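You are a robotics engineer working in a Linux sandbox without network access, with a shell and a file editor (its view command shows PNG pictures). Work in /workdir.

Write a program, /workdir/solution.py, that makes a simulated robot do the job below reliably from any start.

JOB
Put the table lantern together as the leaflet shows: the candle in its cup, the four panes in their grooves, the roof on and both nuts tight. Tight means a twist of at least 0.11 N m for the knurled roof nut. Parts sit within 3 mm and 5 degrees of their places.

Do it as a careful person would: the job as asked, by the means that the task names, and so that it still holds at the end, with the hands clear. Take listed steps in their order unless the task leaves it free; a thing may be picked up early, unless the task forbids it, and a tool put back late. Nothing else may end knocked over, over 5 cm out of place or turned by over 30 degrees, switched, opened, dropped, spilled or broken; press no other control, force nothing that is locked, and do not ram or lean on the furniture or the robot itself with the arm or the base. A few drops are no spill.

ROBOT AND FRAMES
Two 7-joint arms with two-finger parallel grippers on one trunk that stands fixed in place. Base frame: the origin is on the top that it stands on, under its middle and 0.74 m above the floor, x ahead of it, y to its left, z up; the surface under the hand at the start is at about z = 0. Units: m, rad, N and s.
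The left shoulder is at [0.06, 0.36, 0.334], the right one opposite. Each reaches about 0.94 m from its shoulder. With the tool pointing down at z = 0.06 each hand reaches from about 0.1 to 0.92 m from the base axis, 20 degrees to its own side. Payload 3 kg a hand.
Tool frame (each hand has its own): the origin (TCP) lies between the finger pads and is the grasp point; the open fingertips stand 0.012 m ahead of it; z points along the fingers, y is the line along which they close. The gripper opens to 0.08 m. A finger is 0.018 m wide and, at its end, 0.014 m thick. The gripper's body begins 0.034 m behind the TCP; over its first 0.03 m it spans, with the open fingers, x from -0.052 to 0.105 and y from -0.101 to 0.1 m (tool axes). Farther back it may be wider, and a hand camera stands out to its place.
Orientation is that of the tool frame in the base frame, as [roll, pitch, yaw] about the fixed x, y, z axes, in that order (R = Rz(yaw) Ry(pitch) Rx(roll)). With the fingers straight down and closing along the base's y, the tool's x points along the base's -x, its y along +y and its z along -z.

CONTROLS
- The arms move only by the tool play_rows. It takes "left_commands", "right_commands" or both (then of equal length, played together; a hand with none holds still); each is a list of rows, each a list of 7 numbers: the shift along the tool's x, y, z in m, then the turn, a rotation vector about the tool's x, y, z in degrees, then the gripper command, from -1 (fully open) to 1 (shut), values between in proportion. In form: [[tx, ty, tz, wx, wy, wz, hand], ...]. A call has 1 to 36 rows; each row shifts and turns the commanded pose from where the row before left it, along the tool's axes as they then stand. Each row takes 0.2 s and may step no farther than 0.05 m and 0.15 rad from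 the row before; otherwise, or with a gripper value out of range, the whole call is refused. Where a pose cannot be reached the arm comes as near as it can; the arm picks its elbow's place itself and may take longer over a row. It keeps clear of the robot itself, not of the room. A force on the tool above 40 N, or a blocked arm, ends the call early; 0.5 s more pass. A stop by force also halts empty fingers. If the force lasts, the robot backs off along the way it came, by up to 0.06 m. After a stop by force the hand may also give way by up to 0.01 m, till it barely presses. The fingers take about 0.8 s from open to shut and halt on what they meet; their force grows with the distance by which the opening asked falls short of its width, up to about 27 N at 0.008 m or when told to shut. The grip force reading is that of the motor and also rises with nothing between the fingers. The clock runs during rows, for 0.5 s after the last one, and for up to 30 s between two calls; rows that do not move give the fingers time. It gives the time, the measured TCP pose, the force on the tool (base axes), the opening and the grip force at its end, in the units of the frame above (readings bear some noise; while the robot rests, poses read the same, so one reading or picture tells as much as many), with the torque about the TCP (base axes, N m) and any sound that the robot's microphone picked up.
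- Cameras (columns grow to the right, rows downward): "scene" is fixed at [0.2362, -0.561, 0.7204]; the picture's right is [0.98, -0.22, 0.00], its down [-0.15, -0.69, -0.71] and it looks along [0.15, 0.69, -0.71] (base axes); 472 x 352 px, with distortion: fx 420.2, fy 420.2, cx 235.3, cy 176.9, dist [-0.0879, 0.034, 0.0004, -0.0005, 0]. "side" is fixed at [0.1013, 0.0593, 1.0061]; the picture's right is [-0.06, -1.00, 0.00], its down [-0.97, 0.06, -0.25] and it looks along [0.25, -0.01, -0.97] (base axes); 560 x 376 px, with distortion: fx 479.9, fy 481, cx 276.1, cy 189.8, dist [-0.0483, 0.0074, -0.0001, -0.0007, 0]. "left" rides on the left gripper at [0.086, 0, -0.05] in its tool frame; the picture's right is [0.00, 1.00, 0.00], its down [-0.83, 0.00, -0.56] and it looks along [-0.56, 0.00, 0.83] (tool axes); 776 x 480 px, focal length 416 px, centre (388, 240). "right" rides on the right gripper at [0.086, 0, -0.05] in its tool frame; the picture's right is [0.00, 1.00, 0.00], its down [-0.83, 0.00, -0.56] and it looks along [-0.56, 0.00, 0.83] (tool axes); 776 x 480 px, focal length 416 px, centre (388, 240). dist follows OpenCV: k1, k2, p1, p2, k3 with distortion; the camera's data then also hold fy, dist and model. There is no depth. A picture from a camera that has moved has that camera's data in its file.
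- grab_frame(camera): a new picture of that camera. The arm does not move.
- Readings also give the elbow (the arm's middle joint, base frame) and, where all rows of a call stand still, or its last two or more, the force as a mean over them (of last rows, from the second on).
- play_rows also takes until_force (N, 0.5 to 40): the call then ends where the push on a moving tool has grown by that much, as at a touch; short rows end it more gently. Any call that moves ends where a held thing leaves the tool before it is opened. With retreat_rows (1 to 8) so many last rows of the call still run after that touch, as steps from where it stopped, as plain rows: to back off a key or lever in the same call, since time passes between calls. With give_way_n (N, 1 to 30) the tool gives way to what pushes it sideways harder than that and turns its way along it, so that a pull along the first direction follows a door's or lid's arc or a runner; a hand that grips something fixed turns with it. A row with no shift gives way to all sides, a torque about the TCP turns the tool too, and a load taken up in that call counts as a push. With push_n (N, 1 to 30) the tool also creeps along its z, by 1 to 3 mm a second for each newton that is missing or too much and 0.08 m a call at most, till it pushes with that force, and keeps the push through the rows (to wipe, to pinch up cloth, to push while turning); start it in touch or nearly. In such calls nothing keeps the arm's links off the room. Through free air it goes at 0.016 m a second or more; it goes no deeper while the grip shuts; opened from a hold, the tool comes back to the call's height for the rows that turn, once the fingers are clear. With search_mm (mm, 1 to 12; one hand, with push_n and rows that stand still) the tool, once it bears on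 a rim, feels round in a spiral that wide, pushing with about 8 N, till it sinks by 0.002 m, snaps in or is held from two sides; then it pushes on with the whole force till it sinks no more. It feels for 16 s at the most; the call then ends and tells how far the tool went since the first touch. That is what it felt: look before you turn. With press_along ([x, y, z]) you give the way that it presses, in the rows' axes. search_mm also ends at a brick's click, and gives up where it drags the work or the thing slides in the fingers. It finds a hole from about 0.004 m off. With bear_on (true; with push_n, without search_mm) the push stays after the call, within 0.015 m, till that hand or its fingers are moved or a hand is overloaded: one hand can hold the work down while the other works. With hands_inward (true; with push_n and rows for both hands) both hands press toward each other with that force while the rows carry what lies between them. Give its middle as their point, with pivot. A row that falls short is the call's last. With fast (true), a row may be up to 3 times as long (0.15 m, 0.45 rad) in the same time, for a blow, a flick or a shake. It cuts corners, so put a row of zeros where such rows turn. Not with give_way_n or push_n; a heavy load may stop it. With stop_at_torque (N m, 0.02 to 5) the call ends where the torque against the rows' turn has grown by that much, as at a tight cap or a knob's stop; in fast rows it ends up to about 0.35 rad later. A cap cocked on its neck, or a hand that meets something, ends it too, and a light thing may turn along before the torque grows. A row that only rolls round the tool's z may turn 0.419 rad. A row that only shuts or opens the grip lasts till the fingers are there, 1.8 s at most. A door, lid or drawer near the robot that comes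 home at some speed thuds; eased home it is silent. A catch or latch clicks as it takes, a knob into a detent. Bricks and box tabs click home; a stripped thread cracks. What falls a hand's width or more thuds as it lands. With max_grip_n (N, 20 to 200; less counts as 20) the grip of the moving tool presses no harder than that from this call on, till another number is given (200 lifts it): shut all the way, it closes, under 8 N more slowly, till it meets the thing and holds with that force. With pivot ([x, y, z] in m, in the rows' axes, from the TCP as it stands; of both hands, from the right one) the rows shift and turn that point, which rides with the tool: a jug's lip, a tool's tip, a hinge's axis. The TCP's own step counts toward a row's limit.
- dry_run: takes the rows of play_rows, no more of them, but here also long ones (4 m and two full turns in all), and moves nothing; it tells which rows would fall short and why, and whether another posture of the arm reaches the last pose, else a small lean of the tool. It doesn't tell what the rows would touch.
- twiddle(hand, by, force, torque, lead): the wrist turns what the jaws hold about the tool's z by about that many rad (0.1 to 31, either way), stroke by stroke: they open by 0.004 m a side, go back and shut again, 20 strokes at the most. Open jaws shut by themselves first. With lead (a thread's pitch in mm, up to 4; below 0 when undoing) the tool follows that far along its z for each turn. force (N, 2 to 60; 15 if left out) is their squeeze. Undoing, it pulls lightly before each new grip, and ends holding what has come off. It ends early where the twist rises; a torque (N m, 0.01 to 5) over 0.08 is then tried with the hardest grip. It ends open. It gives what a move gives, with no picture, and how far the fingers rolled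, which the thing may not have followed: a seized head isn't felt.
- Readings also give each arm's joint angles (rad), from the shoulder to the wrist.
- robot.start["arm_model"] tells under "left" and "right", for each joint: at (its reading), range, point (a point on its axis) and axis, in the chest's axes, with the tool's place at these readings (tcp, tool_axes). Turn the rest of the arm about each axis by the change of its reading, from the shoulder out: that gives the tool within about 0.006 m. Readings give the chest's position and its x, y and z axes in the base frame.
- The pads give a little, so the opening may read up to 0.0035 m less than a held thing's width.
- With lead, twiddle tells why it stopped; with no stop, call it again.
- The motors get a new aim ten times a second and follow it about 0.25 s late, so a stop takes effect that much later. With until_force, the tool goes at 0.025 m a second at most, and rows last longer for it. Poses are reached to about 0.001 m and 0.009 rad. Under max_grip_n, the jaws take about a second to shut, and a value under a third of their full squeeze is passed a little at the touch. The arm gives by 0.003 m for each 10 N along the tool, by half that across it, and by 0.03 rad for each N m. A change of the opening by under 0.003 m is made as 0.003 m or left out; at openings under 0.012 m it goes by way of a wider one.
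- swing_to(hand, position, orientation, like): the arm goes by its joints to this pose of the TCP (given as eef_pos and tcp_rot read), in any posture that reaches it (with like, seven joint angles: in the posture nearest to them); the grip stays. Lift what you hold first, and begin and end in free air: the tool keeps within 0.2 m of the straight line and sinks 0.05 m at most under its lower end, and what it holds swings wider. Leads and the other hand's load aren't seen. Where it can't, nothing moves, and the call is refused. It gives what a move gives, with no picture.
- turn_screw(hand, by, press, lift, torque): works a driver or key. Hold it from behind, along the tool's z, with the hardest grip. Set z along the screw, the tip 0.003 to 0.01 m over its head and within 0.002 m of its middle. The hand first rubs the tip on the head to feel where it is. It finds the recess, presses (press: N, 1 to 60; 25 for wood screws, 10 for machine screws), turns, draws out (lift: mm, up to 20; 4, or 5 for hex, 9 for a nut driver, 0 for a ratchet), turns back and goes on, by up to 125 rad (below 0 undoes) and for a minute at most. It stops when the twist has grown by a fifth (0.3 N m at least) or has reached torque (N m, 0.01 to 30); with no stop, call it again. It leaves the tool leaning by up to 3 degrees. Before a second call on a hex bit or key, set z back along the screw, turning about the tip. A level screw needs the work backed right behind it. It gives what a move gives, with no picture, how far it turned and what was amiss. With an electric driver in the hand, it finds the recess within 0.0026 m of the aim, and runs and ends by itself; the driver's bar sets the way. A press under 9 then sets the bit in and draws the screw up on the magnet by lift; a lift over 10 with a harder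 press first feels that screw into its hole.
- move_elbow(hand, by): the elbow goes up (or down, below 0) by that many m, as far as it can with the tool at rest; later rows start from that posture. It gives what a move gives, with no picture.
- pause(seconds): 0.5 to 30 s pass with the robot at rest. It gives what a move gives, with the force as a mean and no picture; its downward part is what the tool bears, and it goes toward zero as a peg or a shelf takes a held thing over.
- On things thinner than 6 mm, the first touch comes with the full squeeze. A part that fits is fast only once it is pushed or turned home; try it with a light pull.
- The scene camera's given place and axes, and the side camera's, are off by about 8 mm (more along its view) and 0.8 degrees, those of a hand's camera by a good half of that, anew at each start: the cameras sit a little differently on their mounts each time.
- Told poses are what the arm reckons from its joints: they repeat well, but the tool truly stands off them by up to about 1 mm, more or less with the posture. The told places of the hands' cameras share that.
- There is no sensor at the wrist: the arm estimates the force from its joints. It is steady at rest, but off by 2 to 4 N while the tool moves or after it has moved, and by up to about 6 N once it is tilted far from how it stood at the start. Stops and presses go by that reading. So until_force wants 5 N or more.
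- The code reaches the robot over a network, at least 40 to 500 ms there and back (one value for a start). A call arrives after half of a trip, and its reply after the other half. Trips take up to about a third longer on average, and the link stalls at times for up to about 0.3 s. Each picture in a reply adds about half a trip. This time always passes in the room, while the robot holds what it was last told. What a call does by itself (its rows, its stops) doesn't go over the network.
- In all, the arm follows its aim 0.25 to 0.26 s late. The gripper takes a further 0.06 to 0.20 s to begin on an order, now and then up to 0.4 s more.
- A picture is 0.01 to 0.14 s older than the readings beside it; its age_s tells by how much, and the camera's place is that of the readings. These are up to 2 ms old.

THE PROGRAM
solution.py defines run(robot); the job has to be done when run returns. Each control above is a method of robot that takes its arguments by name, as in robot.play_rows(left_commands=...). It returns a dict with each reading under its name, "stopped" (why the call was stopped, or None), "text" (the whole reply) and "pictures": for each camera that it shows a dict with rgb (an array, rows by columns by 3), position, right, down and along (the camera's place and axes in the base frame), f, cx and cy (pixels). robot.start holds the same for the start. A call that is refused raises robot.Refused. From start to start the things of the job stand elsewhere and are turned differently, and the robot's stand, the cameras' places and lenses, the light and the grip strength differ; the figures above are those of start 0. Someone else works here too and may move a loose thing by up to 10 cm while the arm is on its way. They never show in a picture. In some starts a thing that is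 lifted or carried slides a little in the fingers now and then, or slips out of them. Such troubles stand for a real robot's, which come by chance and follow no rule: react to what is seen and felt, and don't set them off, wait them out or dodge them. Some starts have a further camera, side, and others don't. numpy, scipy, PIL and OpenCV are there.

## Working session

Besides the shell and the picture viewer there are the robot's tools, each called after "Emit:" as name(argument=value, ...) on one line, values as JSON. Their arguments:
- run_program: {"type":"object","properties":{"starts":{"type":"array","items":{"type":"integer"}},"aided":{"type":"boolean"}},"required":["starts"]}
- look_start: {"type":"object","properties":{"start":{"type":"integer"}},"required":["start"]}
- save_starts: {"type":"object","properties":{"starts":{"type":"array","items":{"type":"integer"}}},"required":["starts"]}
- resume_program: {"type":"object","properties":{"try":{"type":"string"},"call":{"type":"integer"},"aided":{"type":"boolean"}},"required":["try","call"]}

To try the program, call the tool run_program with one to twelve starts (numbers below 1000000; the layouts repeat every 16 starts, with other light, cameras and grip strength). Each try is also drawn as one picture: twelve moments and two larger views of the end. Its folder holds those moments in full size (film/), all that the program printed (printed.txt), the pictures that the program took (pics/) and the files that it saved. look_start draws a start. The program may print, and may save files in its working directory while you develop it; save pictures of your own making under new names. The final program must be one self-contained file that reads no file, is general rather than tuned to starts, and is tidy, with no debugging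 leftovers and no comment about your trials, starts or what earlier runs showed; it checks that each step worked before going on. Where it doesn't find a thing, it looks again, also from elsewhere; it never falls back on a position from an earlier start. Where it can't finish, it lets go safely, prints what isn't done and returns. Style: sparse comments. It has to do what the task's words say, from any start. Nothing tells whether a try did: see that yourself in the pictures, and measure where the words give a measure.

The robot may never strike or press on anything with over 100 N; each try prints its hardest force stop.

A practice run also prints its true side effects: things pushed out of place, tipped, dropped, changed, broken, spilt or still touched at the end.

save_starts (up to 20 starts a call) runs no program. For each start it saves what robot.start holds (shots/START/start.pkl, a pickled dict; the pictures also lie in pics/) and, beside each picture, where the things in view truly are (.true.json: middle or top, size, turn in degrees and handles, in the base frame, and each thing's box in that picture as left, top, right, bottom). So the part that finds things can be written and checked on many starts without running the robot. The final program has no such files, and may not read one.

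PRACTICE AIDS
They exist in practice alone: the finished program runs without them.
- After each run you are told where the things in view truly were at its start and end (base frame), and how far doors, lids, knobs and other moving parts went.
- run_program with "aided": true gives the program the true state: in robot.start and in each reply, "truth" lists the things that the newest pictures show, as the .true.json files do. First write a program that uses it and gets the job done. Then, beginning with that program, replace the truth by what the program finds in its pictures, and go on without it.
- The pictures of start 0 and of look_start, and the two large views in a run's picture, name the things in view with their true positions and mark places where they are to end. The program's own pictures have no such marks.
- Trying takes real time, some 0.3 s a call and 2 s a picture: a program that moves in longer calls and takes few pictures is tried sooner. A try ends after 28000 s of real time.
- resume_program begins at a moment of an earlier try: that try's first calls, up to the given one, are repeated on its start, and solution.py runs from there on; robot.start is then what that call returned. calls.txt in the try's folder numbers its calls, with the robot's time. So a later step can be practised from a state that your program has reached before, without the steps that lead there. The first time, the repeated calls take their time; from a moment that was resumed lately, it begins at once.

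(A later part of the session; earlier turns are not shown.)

View /workdir/my/all_scene.png

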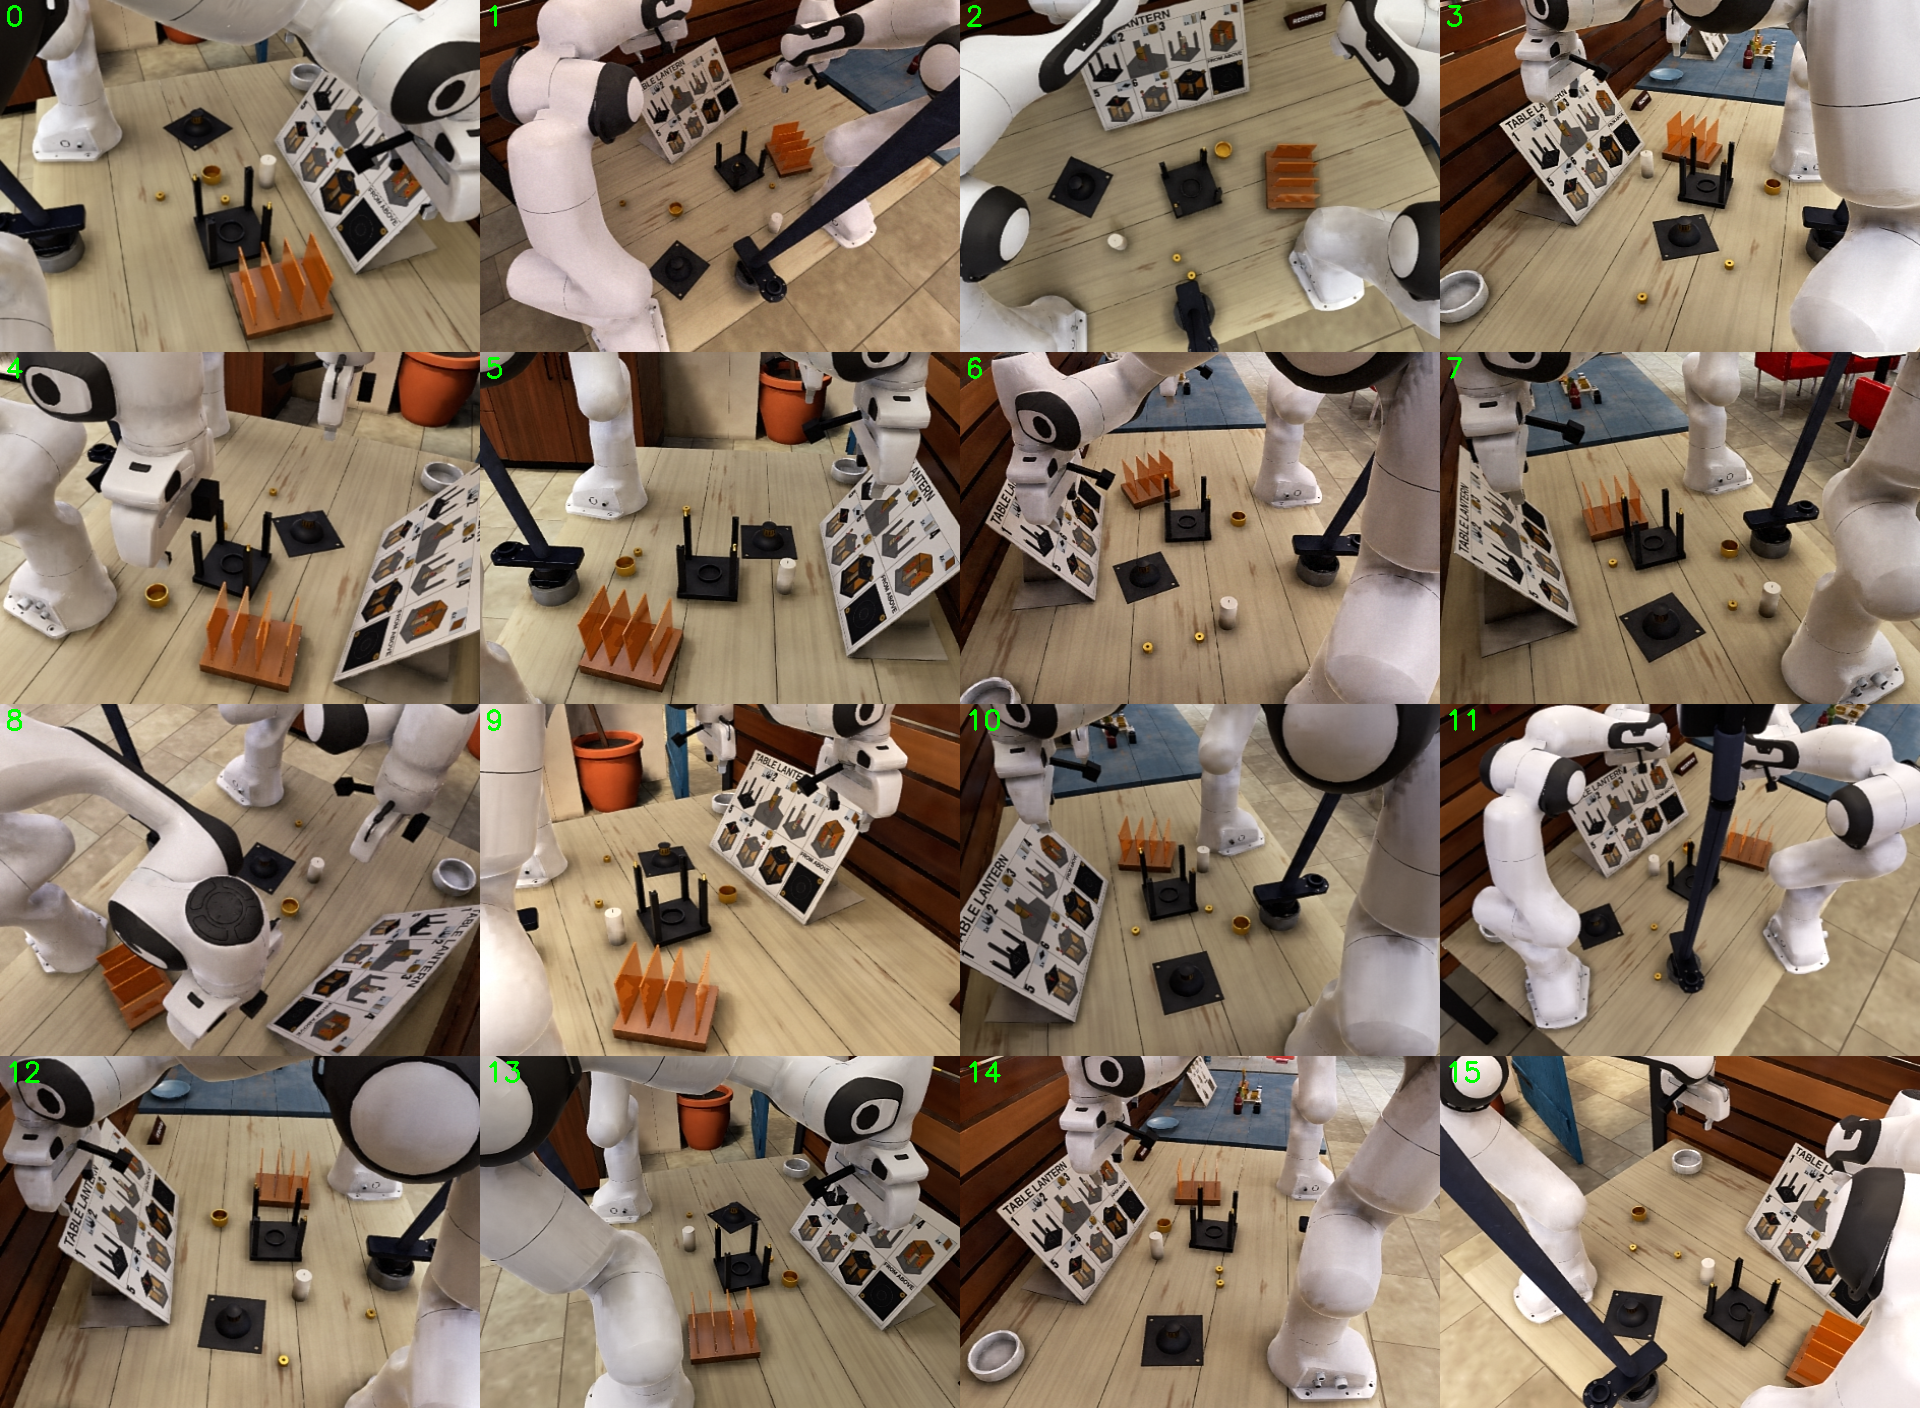

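View /workdir/my/all_side.png

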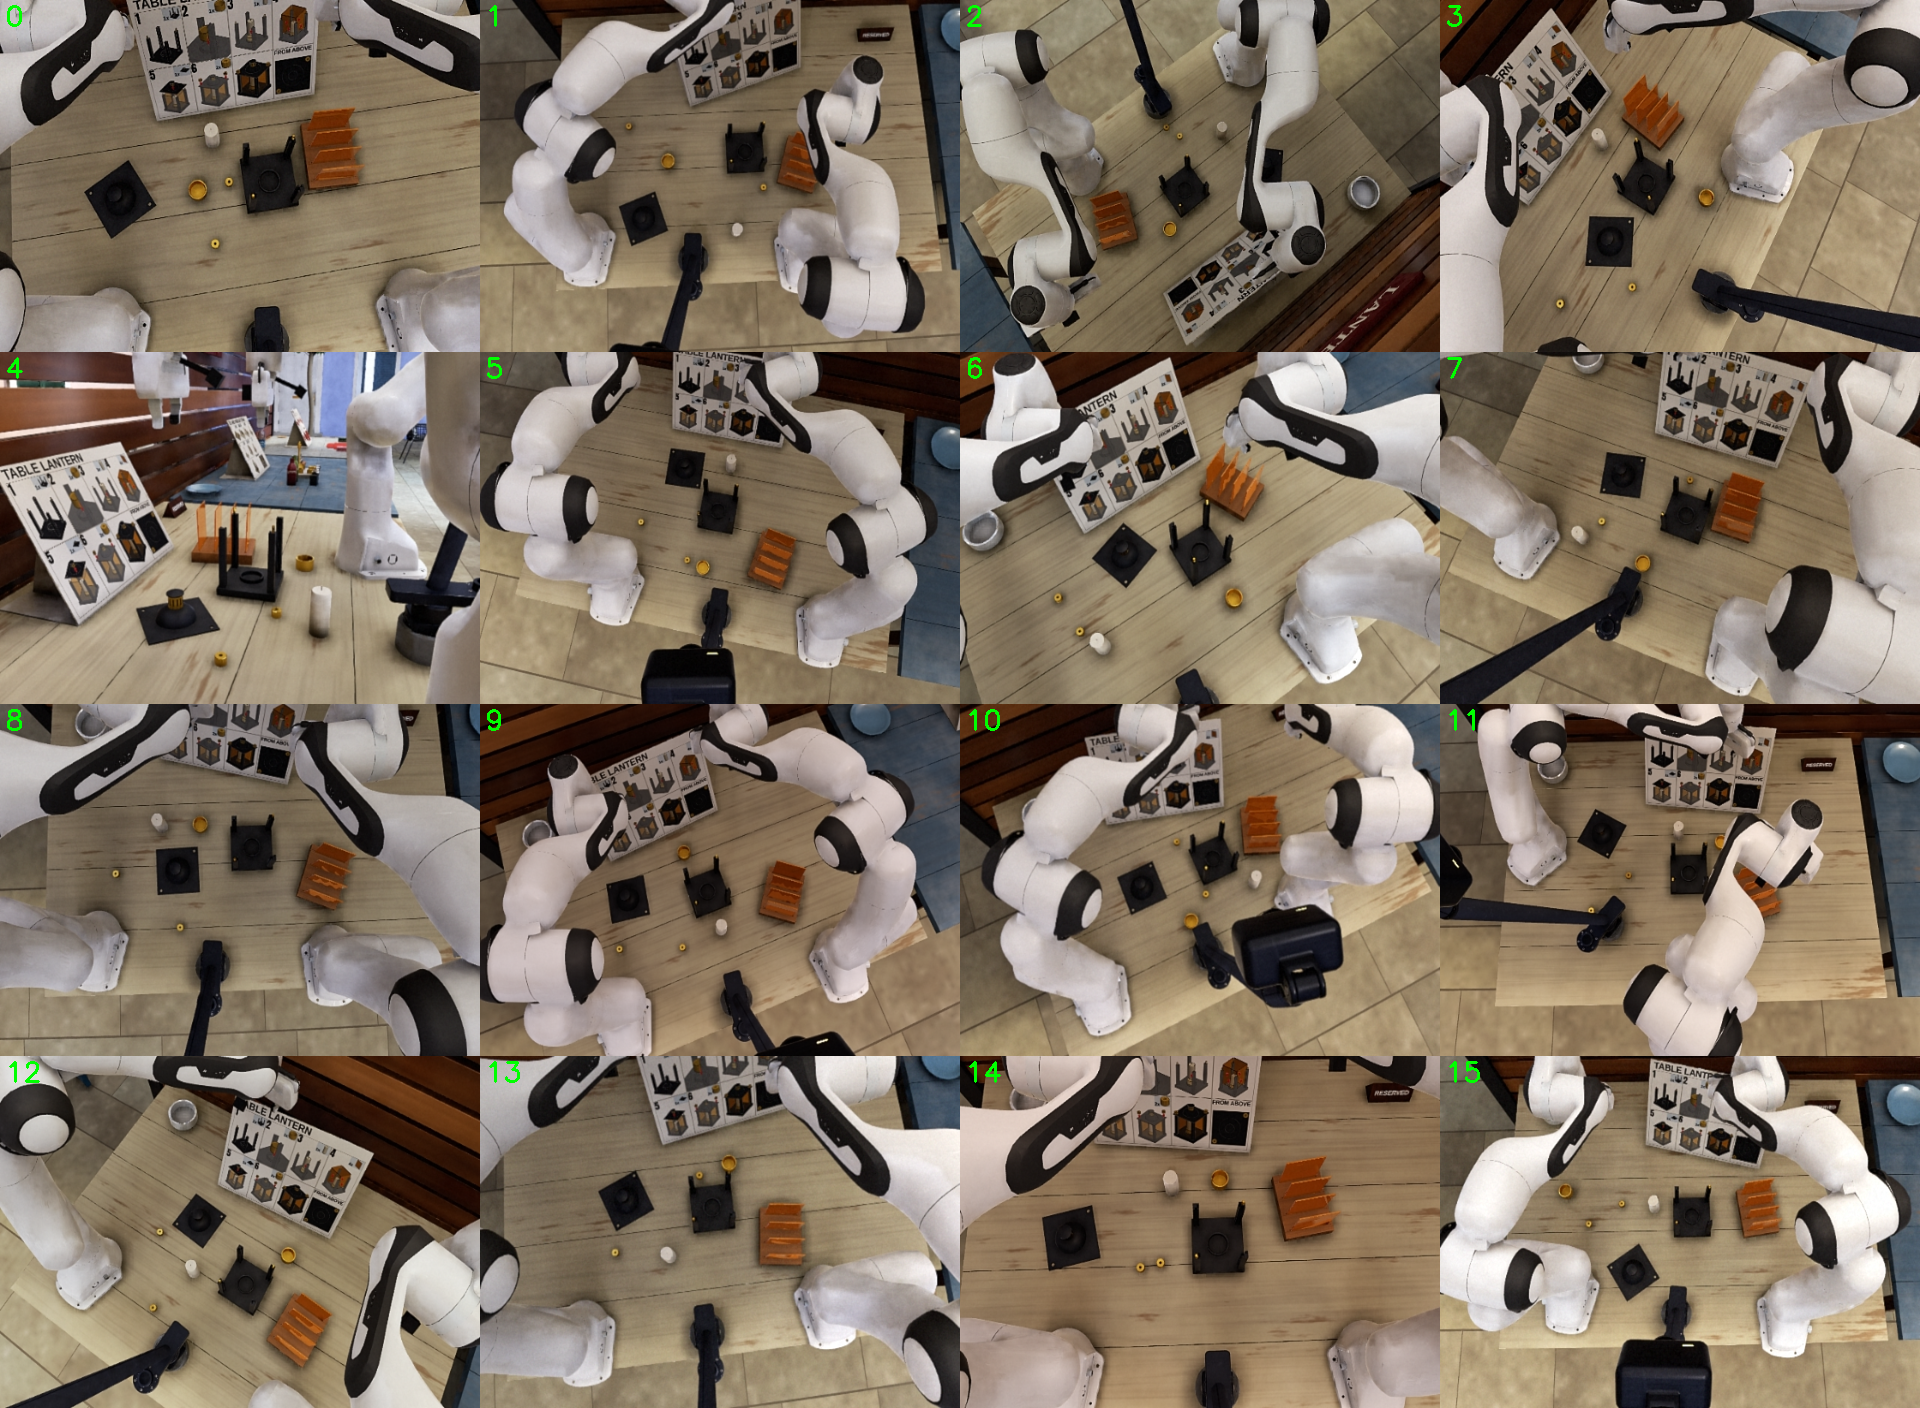

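```bash
cd /workdir; mkdir -p dev; cat > dev/base.py <<'EOF'
import numpy as np, cv2, pickle, time
from scipy.spatial.transform import Rotation as Rot

def rpy(r): return Rot.from_euler('xyz', r).as_matrix()
def Rz(a): return Rot.from_euler('z', a).as_matrix()
DOWN = np.diag([-1.0, 1.0, -1.0])
CAM_P = np.array([0.086, 0, -0.05])
CAM_R = np.array([[0, 1, 0], [-0.8276, 0, -0.5613], [-0.5613, 0, 0.8276]]).T

class B:
    def __init__(s, robot):
        s.r = robot; s.last = robot.start; s.g = {'left': -1.0, 'right': -1.0}; s.log = []
    def pose(s, h):
        return np.array(s.last[h + '_eef_pos']), rpy(s.last[h + '_tcp_rot'])
    def rows(s, h, p, R, step=0.04, turn=0.13, g=None):
        p0, R0 = s.pose(h)
        if g is not None: s.g[h] = g
        rv = Rot.from_matrix(R0.T @ R).as_rotvec()
        n = max(1, int(np.ceil(max(np.linalg.norm(p - p0) / step, np.linalg.norm(rv) / turn))))
        out = []
        for i in range(n):
            Ri = R0 @ Rot.from_rotvec(rv * i / n).as_matrix()
            out.append([*(Ri.T @ (p - p0) / n), *np.degrees(rv / n), s.g[h]])
        return [[float(v) for v in r] for r in out]
    def move(s, h, p, R, **k):
        p = np.array(p, float)
        kw = {a: k.pop(a) for a in list(k) if a not in ('step', 'turn', 'g')}
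        rows = s.rows(h, p, R, **k)
        for i in range(0, len(rows), 36):
            s.last = s.r.play_rows(**{h + '_commands': rows[i:i + 36]}, **kw)
            if s.last['stopped']: print('STOP', s.last['stopped']); break
        q, Q = s.pose(h)
        print(h, 't', s.last['time'], 'err', np.round((q - p) * 1000, 1), np.round(np.degrees(Rot.from_matrix(Q @ R.T).as_rotvec()), 2), s.last[h + '_joint angles'], s.last[h+'_contact_force'], list(s.last.get('pictures', {})))
    def view(s, target, az, el, dist):
        """camera looks at target, heading az, elevation el (90 = straight down)"""
        a, e = np.radians(az), np.radians(el)
        along = np.array([np.cos(a) * np.cos(e), np.sin(a) * np.cos(e), -np.sin(e)])
        right = np.array([-np.sin(a), np.cos(a), 0])
        C = np.column_stack([right, np.cross(along, right), along])
        R = C @ CAM_R.T
        U, _, V = np.linalg.svd(R); R = U @ V
        return np.array(target) - along * dist - R @ CAM_P, R
    def snap(s, cam, tag):
        r = s.r.grab_frame(camera=cam)
        d = dict(r['pictures'][cam]); d['tag'] = tag; d['cam'] = cam
        d['state'] = {k: v for k, v in {**s.last, **r}.items() if k != 'pictures'}
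        s.log.append(d)
        return r
    def save(s):
        pickle.dump(s.log, open('log.pkl', 'wb'))
EOF
cat dev/base.py > solution.py; cat >> solution.py <<'EOF'

def run(robot):
    b = B(robot)
    r = b.snap('left', 'x'); print(r['text']); print(r.keys())
    b.move('right', [0.40, -0.40, 0.35], DOWN)
    print(b.last['text'])
    b.move('left', *b.view([0.6, 0.05, 0.15], 6, 30, 0.33)); b.snap('left', 'leaflet')
    b.move('left', *b.view([0.6, 0.14, 0.15], 6, 35, 0.22)); b.snap('left', 'leafletL')
    b.move('left', *b.view([0.6, -0.05, 0.15], 6, 35, 0.22)); b.snap('left', 'leafletR')
    b.move('left', *b.view([0.345, -0.032, 0.1], 5, 56, 0.22)); b.snap('left', 'frame')
    b.move('left', *b.view([0.345, -0.032, 0.1], 5, 90, 0.2)); b.snap('left', 'frametop')
    b.move('left', [0.345, 0.2, 0.3], DOWN)
    b.move('left', *b.view([0.329, 0.342, 0.03], 0, 56, 0.18)); b.snap('left', 'roof')
    b.move('left', *b.view([0.334, 0.145, 0.013], 0, 56, 0.2)); b.snap('left', 'cup')
    b.move('left', *b.view([0.212, 0.108, 0.007], 0, 56, 0.125)); b.snap('left', 'nut')
    b.move('left', [0.3, 0.3, 0.3], DOWN)
    b.move('right', *b.view([0.402, -0.189, 0.08], 0, 56, 0.2)); b.snap('right', 'rack')
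    b.move('right', *b.view([0.402, -0.189, 0.08], 90, 56, 0.2)); b.snap('right', 'rack2')
    b.move('right', *b.view([0.402, -0.189, 0.08], 90, 90, 0.2)); b.snap('right', 'rack3')
    b.move('right', *b.view([0.3, 0.3, 0.35], 90, 10, 0.4)); b.snap('right', 'hand')
    b.move('left', [0.3, 0.3, 0.3], Rz(np.pi/2) @ DOWN); b.snap('right', 'hand2')
    b.move('left', [0.3, 0.3, 0.3], Rz(-np.pi/2+0.01) @ DOWN); b.snap('right', 'hand3')
    b.save()
EOF
```

```text
(no output)
```

Emit:
run_program(starts=[0], aided=true)

```text
start 0: the program ran to its end; ended at 46 s after 32 calls; force stops 0; side effects: none; picture: runs/002_start0/film.png
truly, at the start (base frame, m): candle cup middle [0.334, 0.145, 0.013], turned -138.0 degrees; lantern candle middle [0.454, 0.104, 0.039], turned 139.0 degrees; amber pane middle [0.341, -0.192, 0.065], turned -88.0 degrees; amber pane middle [0.38, -0.19, 0.065], turned -88.0 degrees; amber pane middle [0.42, -0.188, 0.065], turned -88.0 degrees; amber pane middle [0.464, -0.186, 0.065], turned -88.0 degrees; lantern roof middle [0.329, 0.342, 0.029], turned -148.0 degrees; knurled roof nut middle [0.212, 0.108, 0.007], turned -120.0 degrees; knurled roof nut middle [0.351, 0.067, 0.007], turned 14.0 degrees; pane rack middle [0.402, -0.189, 0.013], turned -88.0 degrees; leaflet middle [0.631, 0.049, 0.133], turned -84.0 degrees; ashtray middle [0.687, 0.502, 0.018], turned -85.0 degrees; lantern frame middle [0.345, -0.032, 0.076], turned -85.0 degrees
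truly, at the end (base frame, m): candle cup middle [0.334, 0.145, 0.013], turned -138.0 degrees; lantern candle middle [0.454, 0.104, 0.039], turned 139.0 degrees; amber pane middle [0.341, -0.192, 0.065], turned -88.0 degrees; amber pane middle [0.38, -0.19, 0.065], turned -88.0 degrees; amber pane middle [0.42, -0.188, 0.065], turned -88.0 degrees; amber pane middle [0.464, -0.186, 0.065], turned -88.0 degrees; lantern roof middle [0.329, 0.342, 0.029], turned -148.0 degrees; knurled roof nut middle [0.212, 0.108, 0.007], turned -120.0 degrees; knurled roof nut middle [0.351, 0.067, 0.007], turned 14.0 degrees; lantern frame middle [0.345, -0.032, 0.076], turned -85.0 degrees
1042, 0.3581, 0.6581]
right_eef_pos: [0.4012, -0.3995, 0.3497]
right_tcp_rot: [-3.142, 0.0, 3.142]
right_contact_force: [0.8, -0.9, -0.4]
right_torque: [0.0, -0.12, 0.22]
right_opening: 0.08
right_gripper_force: 0.0
right_joint angles: [0.023, -0.668, -0.124, 2.644, -0.084, 1.164, -0.042]
right_elbow: [-0.0711, -0.373, 0.633]
right joints allow a turn about the tool's z of: [3.142, -4.538]
chest position: [-0.0, 0.0001, 0.3341]
chest axes: [[1.0, -0.0001, -0.0001], [0.0001, 1.0, 0.0], [0.0001, 0.0, 1.0]]
left t 5.5 err [-1.2 -0.3  0.6] [0.18 0.09 0.31] [0.154, -0.34, 0.665, 2.529, -0.258, 0.625, 1.117] [-1.4, 0.0, 1.8] []
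left t 7.5 err [ 1.5  0.1 -1. ] [-0.2   0.04 -0.48] [0.009, -0.12, 0.471, 2.501, -0.316, 0.463, 0.846] [0.1, -1.0, 1.7] []
left t 9.6 err [ 0.4 -1.  -0.2] [ 0.32 -0.14  0.11] [0.215, 0.253, 0.6, 2.044, -0.648, 0.757, 1.34] [-0.8, -0.4, 1.1] []
left t 11.7 err [-0.7  1.   0.2] [-0.47 -0.3   0.25] [0.269, -0.141, 0.742, 2.475, 0.141, 0.766, 0.998] [0.4, 0.0, 1.3] []
left t 13.6 err [ 0.5 -1.   0.5] [ 0.05  0.35 -0.38] [0.159, 0.328, 0.6, 2.028, 0.269, 1.264, 0.716] [-1.9, -0.4, -1.3] []
left t 15.9 err [-0.6 -0.5 -0.1] [0.02 0.   0.21] [0.073, -0.738, 0.431, 2.773, 0.325, 1.082, 0.248] [-0.9, -2.7, 0.9] []
left t 18.1 err [  5.1 -23.3  28.7] [ 0.21 -0.03  0.32] [-0.759, -1.211, 1.306, 3.032, 1.264, 1.241, -0.641] [-1.1, -0.1, -0.1] []
left t 20.0 err [-1.3  0.3 -0.6] [ 0.44  0.03 -0.09] [-0.518, -1.216, 1.536, 2.824, 1.415, 1.248, -0.182] [-0.3, 0.3, 0.5] []
left t 21.5 err [ 0.2 -0.1  0.6] [-0.32  0.08 -0.09] [-0.293, -1.183, 1.791, 2.857, 1.674, 1.141, 0.009] [1.0, -0.8, 1.0] []
left t 24.1 err [-0.3  0.7 -0.3] [-0.49 -0.11 -0.21] [-0.67, -1.412, 0.78, 2.899, 0.777, 1.59, -0.504] [-0.7, -1.5, -0.7] []
right t 26.9 err [-0.8 -0.5 -0.6] [ 0.02 -0.15  0.02] [0.278, -0.344, 0.244, 2.831, 0.136, 0.649, 0.398] [-0.2, 0.0, -1.6] []
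right t 30.5 err [-0.6 -0.1 -0.1] [0.15 0.38 0.1 ] [0.464, -0.293, -0.068, 2.789, -0.028, 0.651, -1.152] [-1.4, -2.6, 0.0] []
right t 32.4 err [0.  0.4 0.3] [-0.06 -0.31 -0.37] [0.492, 0.031, 0.244, 2.419, -0.48, 1.166, -0.527] [0.4, -3.2, 0.2] []
right t 36.3 err [-0.1 -0.1 -1.2] [-0.36  0.14  0.08] [0.935, -0.698, -0.049, 2.644, 0.744, 0.677, -1.154] [-0.5, -0.8, -1.7] []
left t 39.8 err [ 0.1  0.8 -0.5] [ 0.29  0.03 -0.01] [-0.77, -1.513, 0.836, 2.883, 0.838, 1.682, 0.995] [0.1, -1.4, 1.1] []
left t 45.8 err [0.  0.8 0.3] [-0.17  0.09 -0.16] [-0.094, -1.077, 0.326, 2.957, 0.305, 1.255, -1.597] [-0.2, -0.6, 0.2] []
```

```bash
cd /workdir; ls runs/002_start0 runs/002_start0/*/; head -c 3000 runs/002_start0/printed.txt; head -5 runs/002_start0/calls.txt; python3 -c "
import pickle,cv2,numpy as np
L=pickle.load(open('runs/002_start0/log.pkl','rb'))
D={d['tag']:d['rgb'][:,:,::-1] for d in L}
cv2.imwrite('my/a.png',np.vstack([cv2.resize(D[k][::-1,::-1],None,fx=1.5,fy=1.5,interpolation=cv2.INTER_CUBIC) for k in ['leafletL','leafletR']]))
cv2.imwrite('my/b.png',np.vstack([np.hstack([D[k] for k in ks]) for ks in [['frame','frametop'],['roof','cup'],['nut','rack']]]))
cv2.imwrite('my/c.png',np.vstack([np.hstack([D[k] for k in ks]) for ks in [['rack2','rack3'],['hand','hand2'],['hand3','leaflet']]]))
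"
```

```text
runs/002_start0:
calls.txt
film
film.png
log.pkl
pics
printed.txt
solution.py

runs/002_start0/film/:
00_0s.png
01_6s.png
02_6s.png
03_12s.png
04_18s.png
05_24s.png
06_24s.png
07_30s.png
08_36s.png
09_46s.png
10_46s.png
11_46s.png

runs/002_start0/pics/:
000_left.json
000_left.png
000_right.json
000_right.png
000_scene.json
000_scene.png
000_side.json
000_side.png
001_left.json
001_left.png
005_left.json
005_left.png
007_left.json
007_left.png
009_left.json
009_left.png
012_left.json
012_left.png
014_left.json
014_left.png
018_left.json
018_left.png
020_left.json
020_left.png
022_left.json
022_left.png
026_right.json
026_right.png
029_right.json
029_right.png
031_right.json
031_right.png
034_right.json
034_right.png
036_right.json
036_right.png
039_right.json
039_right.png
taken
dict_keys(['stopped', 'text', 'taken', 'truth', 'pictures'])
right t 3.1 err [ 1.2  0.5 -0.3] [0.02 0.   0.02] [0.023, -0.668, -0.124, 2.644, -0.084, 1.164, -0.042] [0.8, -0.9, -0.4] []
time: 3.1
left_eef_pos: [0.5409, 0.3337, 0.2717]
left_tcp_rot: [-3.142, 0.0, -3.141]
left_contact_force: [-0.2, -0.6, -0.3]
left_torque: [0.15, -0.07, -0.02]
left_opening: 0.08
left_gripper_force: 0.0
left_joint angles: [0.052, -0.12, 0.002, 2.375, 0.0, 0.887, 0.054]
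left_elbow: [0.1042, 0.3581, 0.6581]
right_eef_pos: [0.4012, -0.3995, 0.3497]
right_tcp_rot: [-3.142, 0.0, 3.142]
right_contact_force: [0.8, -0.9, -0.4]
right_torque: [0.0, -0.12, 0.22]
right_opening: 0.08
right_gripper_force: 0.0
right_joint angles: [0.023, -0.668, -0.124, 2.644, -0.084, 1.164, -0.042]
right_elbow: [-0.0711, -0.373, 0.633]
right joints allow a turn about the tool's z of: [3.142, -4.538]
chest position: [-0.0, 0.0001, 0.3341]
chest axes: [[1.0, -0.0001, -0.0001], [0.0001, 1.0, 0.0], [0.0001, 0.0, 1.0]]
left t 5.5 err [-1.2 -0.3  0.6] [0.18 0.09 0.31] [0.154, -0.34, 0.665, 2.529, -0.258, 0.625, 1.117] [-1.4, 0.0, 1.8] []
left t 7.5 err [ 1.5  0.1 -1. ] [-0.2   0.04 -0.48] [0.009, -0.12, 0.471, 2.501, -0.316, 0.463, 0.846] [0.1, -1.0, 1.7] []
left t 9.6 err [ 0.4 -1.  -0.2] [ 0.32 -0.14  0.11] [0.215, 0.253, 0.6, 2.044, -0.648, 0.757, 1.34] [-0.8, -0.4, 1.1] []
left t 11.7 err [-0.7  1.   0.2] [-0.47 -0.3   0.25] [0.269, -0.141, 0.742, 2.475, 0.141, 0.766, 0.998] [0.4, 0.0, 1.3] []
left t 13.6 err [ 0.5 -1.   0.5] [ 0.05  0.35 -0.38] [0.159, 0.328, 0.6, 2.028, 0.269, 1.264, 0.716] [-1.9, -0.4, -1.3] []
left t 15.9 err [-0.6 -0.5 -0.1] [0.02 0.   0.21] [0.073, -0.738, 0.431, 2.773, 0.325, 1.082, 0.248] [-0.9, -2.7, 0.9] []
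left t 18.1 err [  5.1 -23.3  28.7] [ 0.21 -0.03  0.32] [-0.759, -1.211, 1.306, 3.032, 1.264, 1.241, -0.641] [-1.1, -0.1, -0.1] []
left t 20.0 err [-1.3  0.3 -0.6] [ 0.44  0.03 -0.09] [-0.518, -1.216, 1.536, 2.824, 1.415, 1.248, -0.182] [-0.3, 0.3, 0.5] []
left t 21.5 err [ 0.2 -0.1  0.6] [-0.32  0.08 -0.09] [-0.293, -1.183, 1.791, 2.857, 1.674, 1.141, 0.009] [1.0, -0.8, 1.0] []
left t 24.1 err [-0.3  0.7 -0.3] [-0.49 -0.11 -0.21] [-0.67, -1.412, 0.78, 2.899, 0.777, 1.59, -0.504] [-0.7, -1.5, -0.7] []
right t 26.9 err [-0.8 -0.5 -0.6] [ 0.02 -0.15  0.02] [0.278, -0.344, 0.244, 2.831, 0.136, 0.649, 0.398] [-0.2, 0.0, -1.6] []
right t 30.5 err [-0.6 -0.1 -0.1] [0.15 0.38 0.1 ] [0.464, -0.293, -0.068, 2.789, -0.028, 0.651, -1.152] [-1.4, -2.6, 0.0] []
right t 32.4 err [0.  0.4 0.3] [-0.06 -0.31 -0.37] [0.492, 0.031, 0.244, 2.419, -0.48, 1.166, -0.527] [0.4, -3.2, 0.2] []
right t 36.3 err [-0.1 -0.1 -1.2] [-0.36  0.14  0.08] [0.935, -0.698, -0.049, 2.644, 0.744, 0.677, -1.154] [-0.5, -0.8, -1.7] []
left t 39.8 err [ 0.1  0.8 -0.5] [ 0.29  0.03 -0.01] [-0.77, -1.513, 0.836, 2.883, 0.838, 1.682, 0.995] [0.1, -1.4, 1.1] []
left t 45.8 err [0.  0.8 0.3] [-0.17  0.09 -0.16] [-0.094, -1.077, 0.326, 2.957, 0.305, 1.255, -1.597] [-0.2, -0.6, 0.2] []
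1 0.1 s grab_frame
2 3.1 s play_rows
3 5.5 s play_rows
4 5.7 s grab_frame
5 7.5 s play_rows
```

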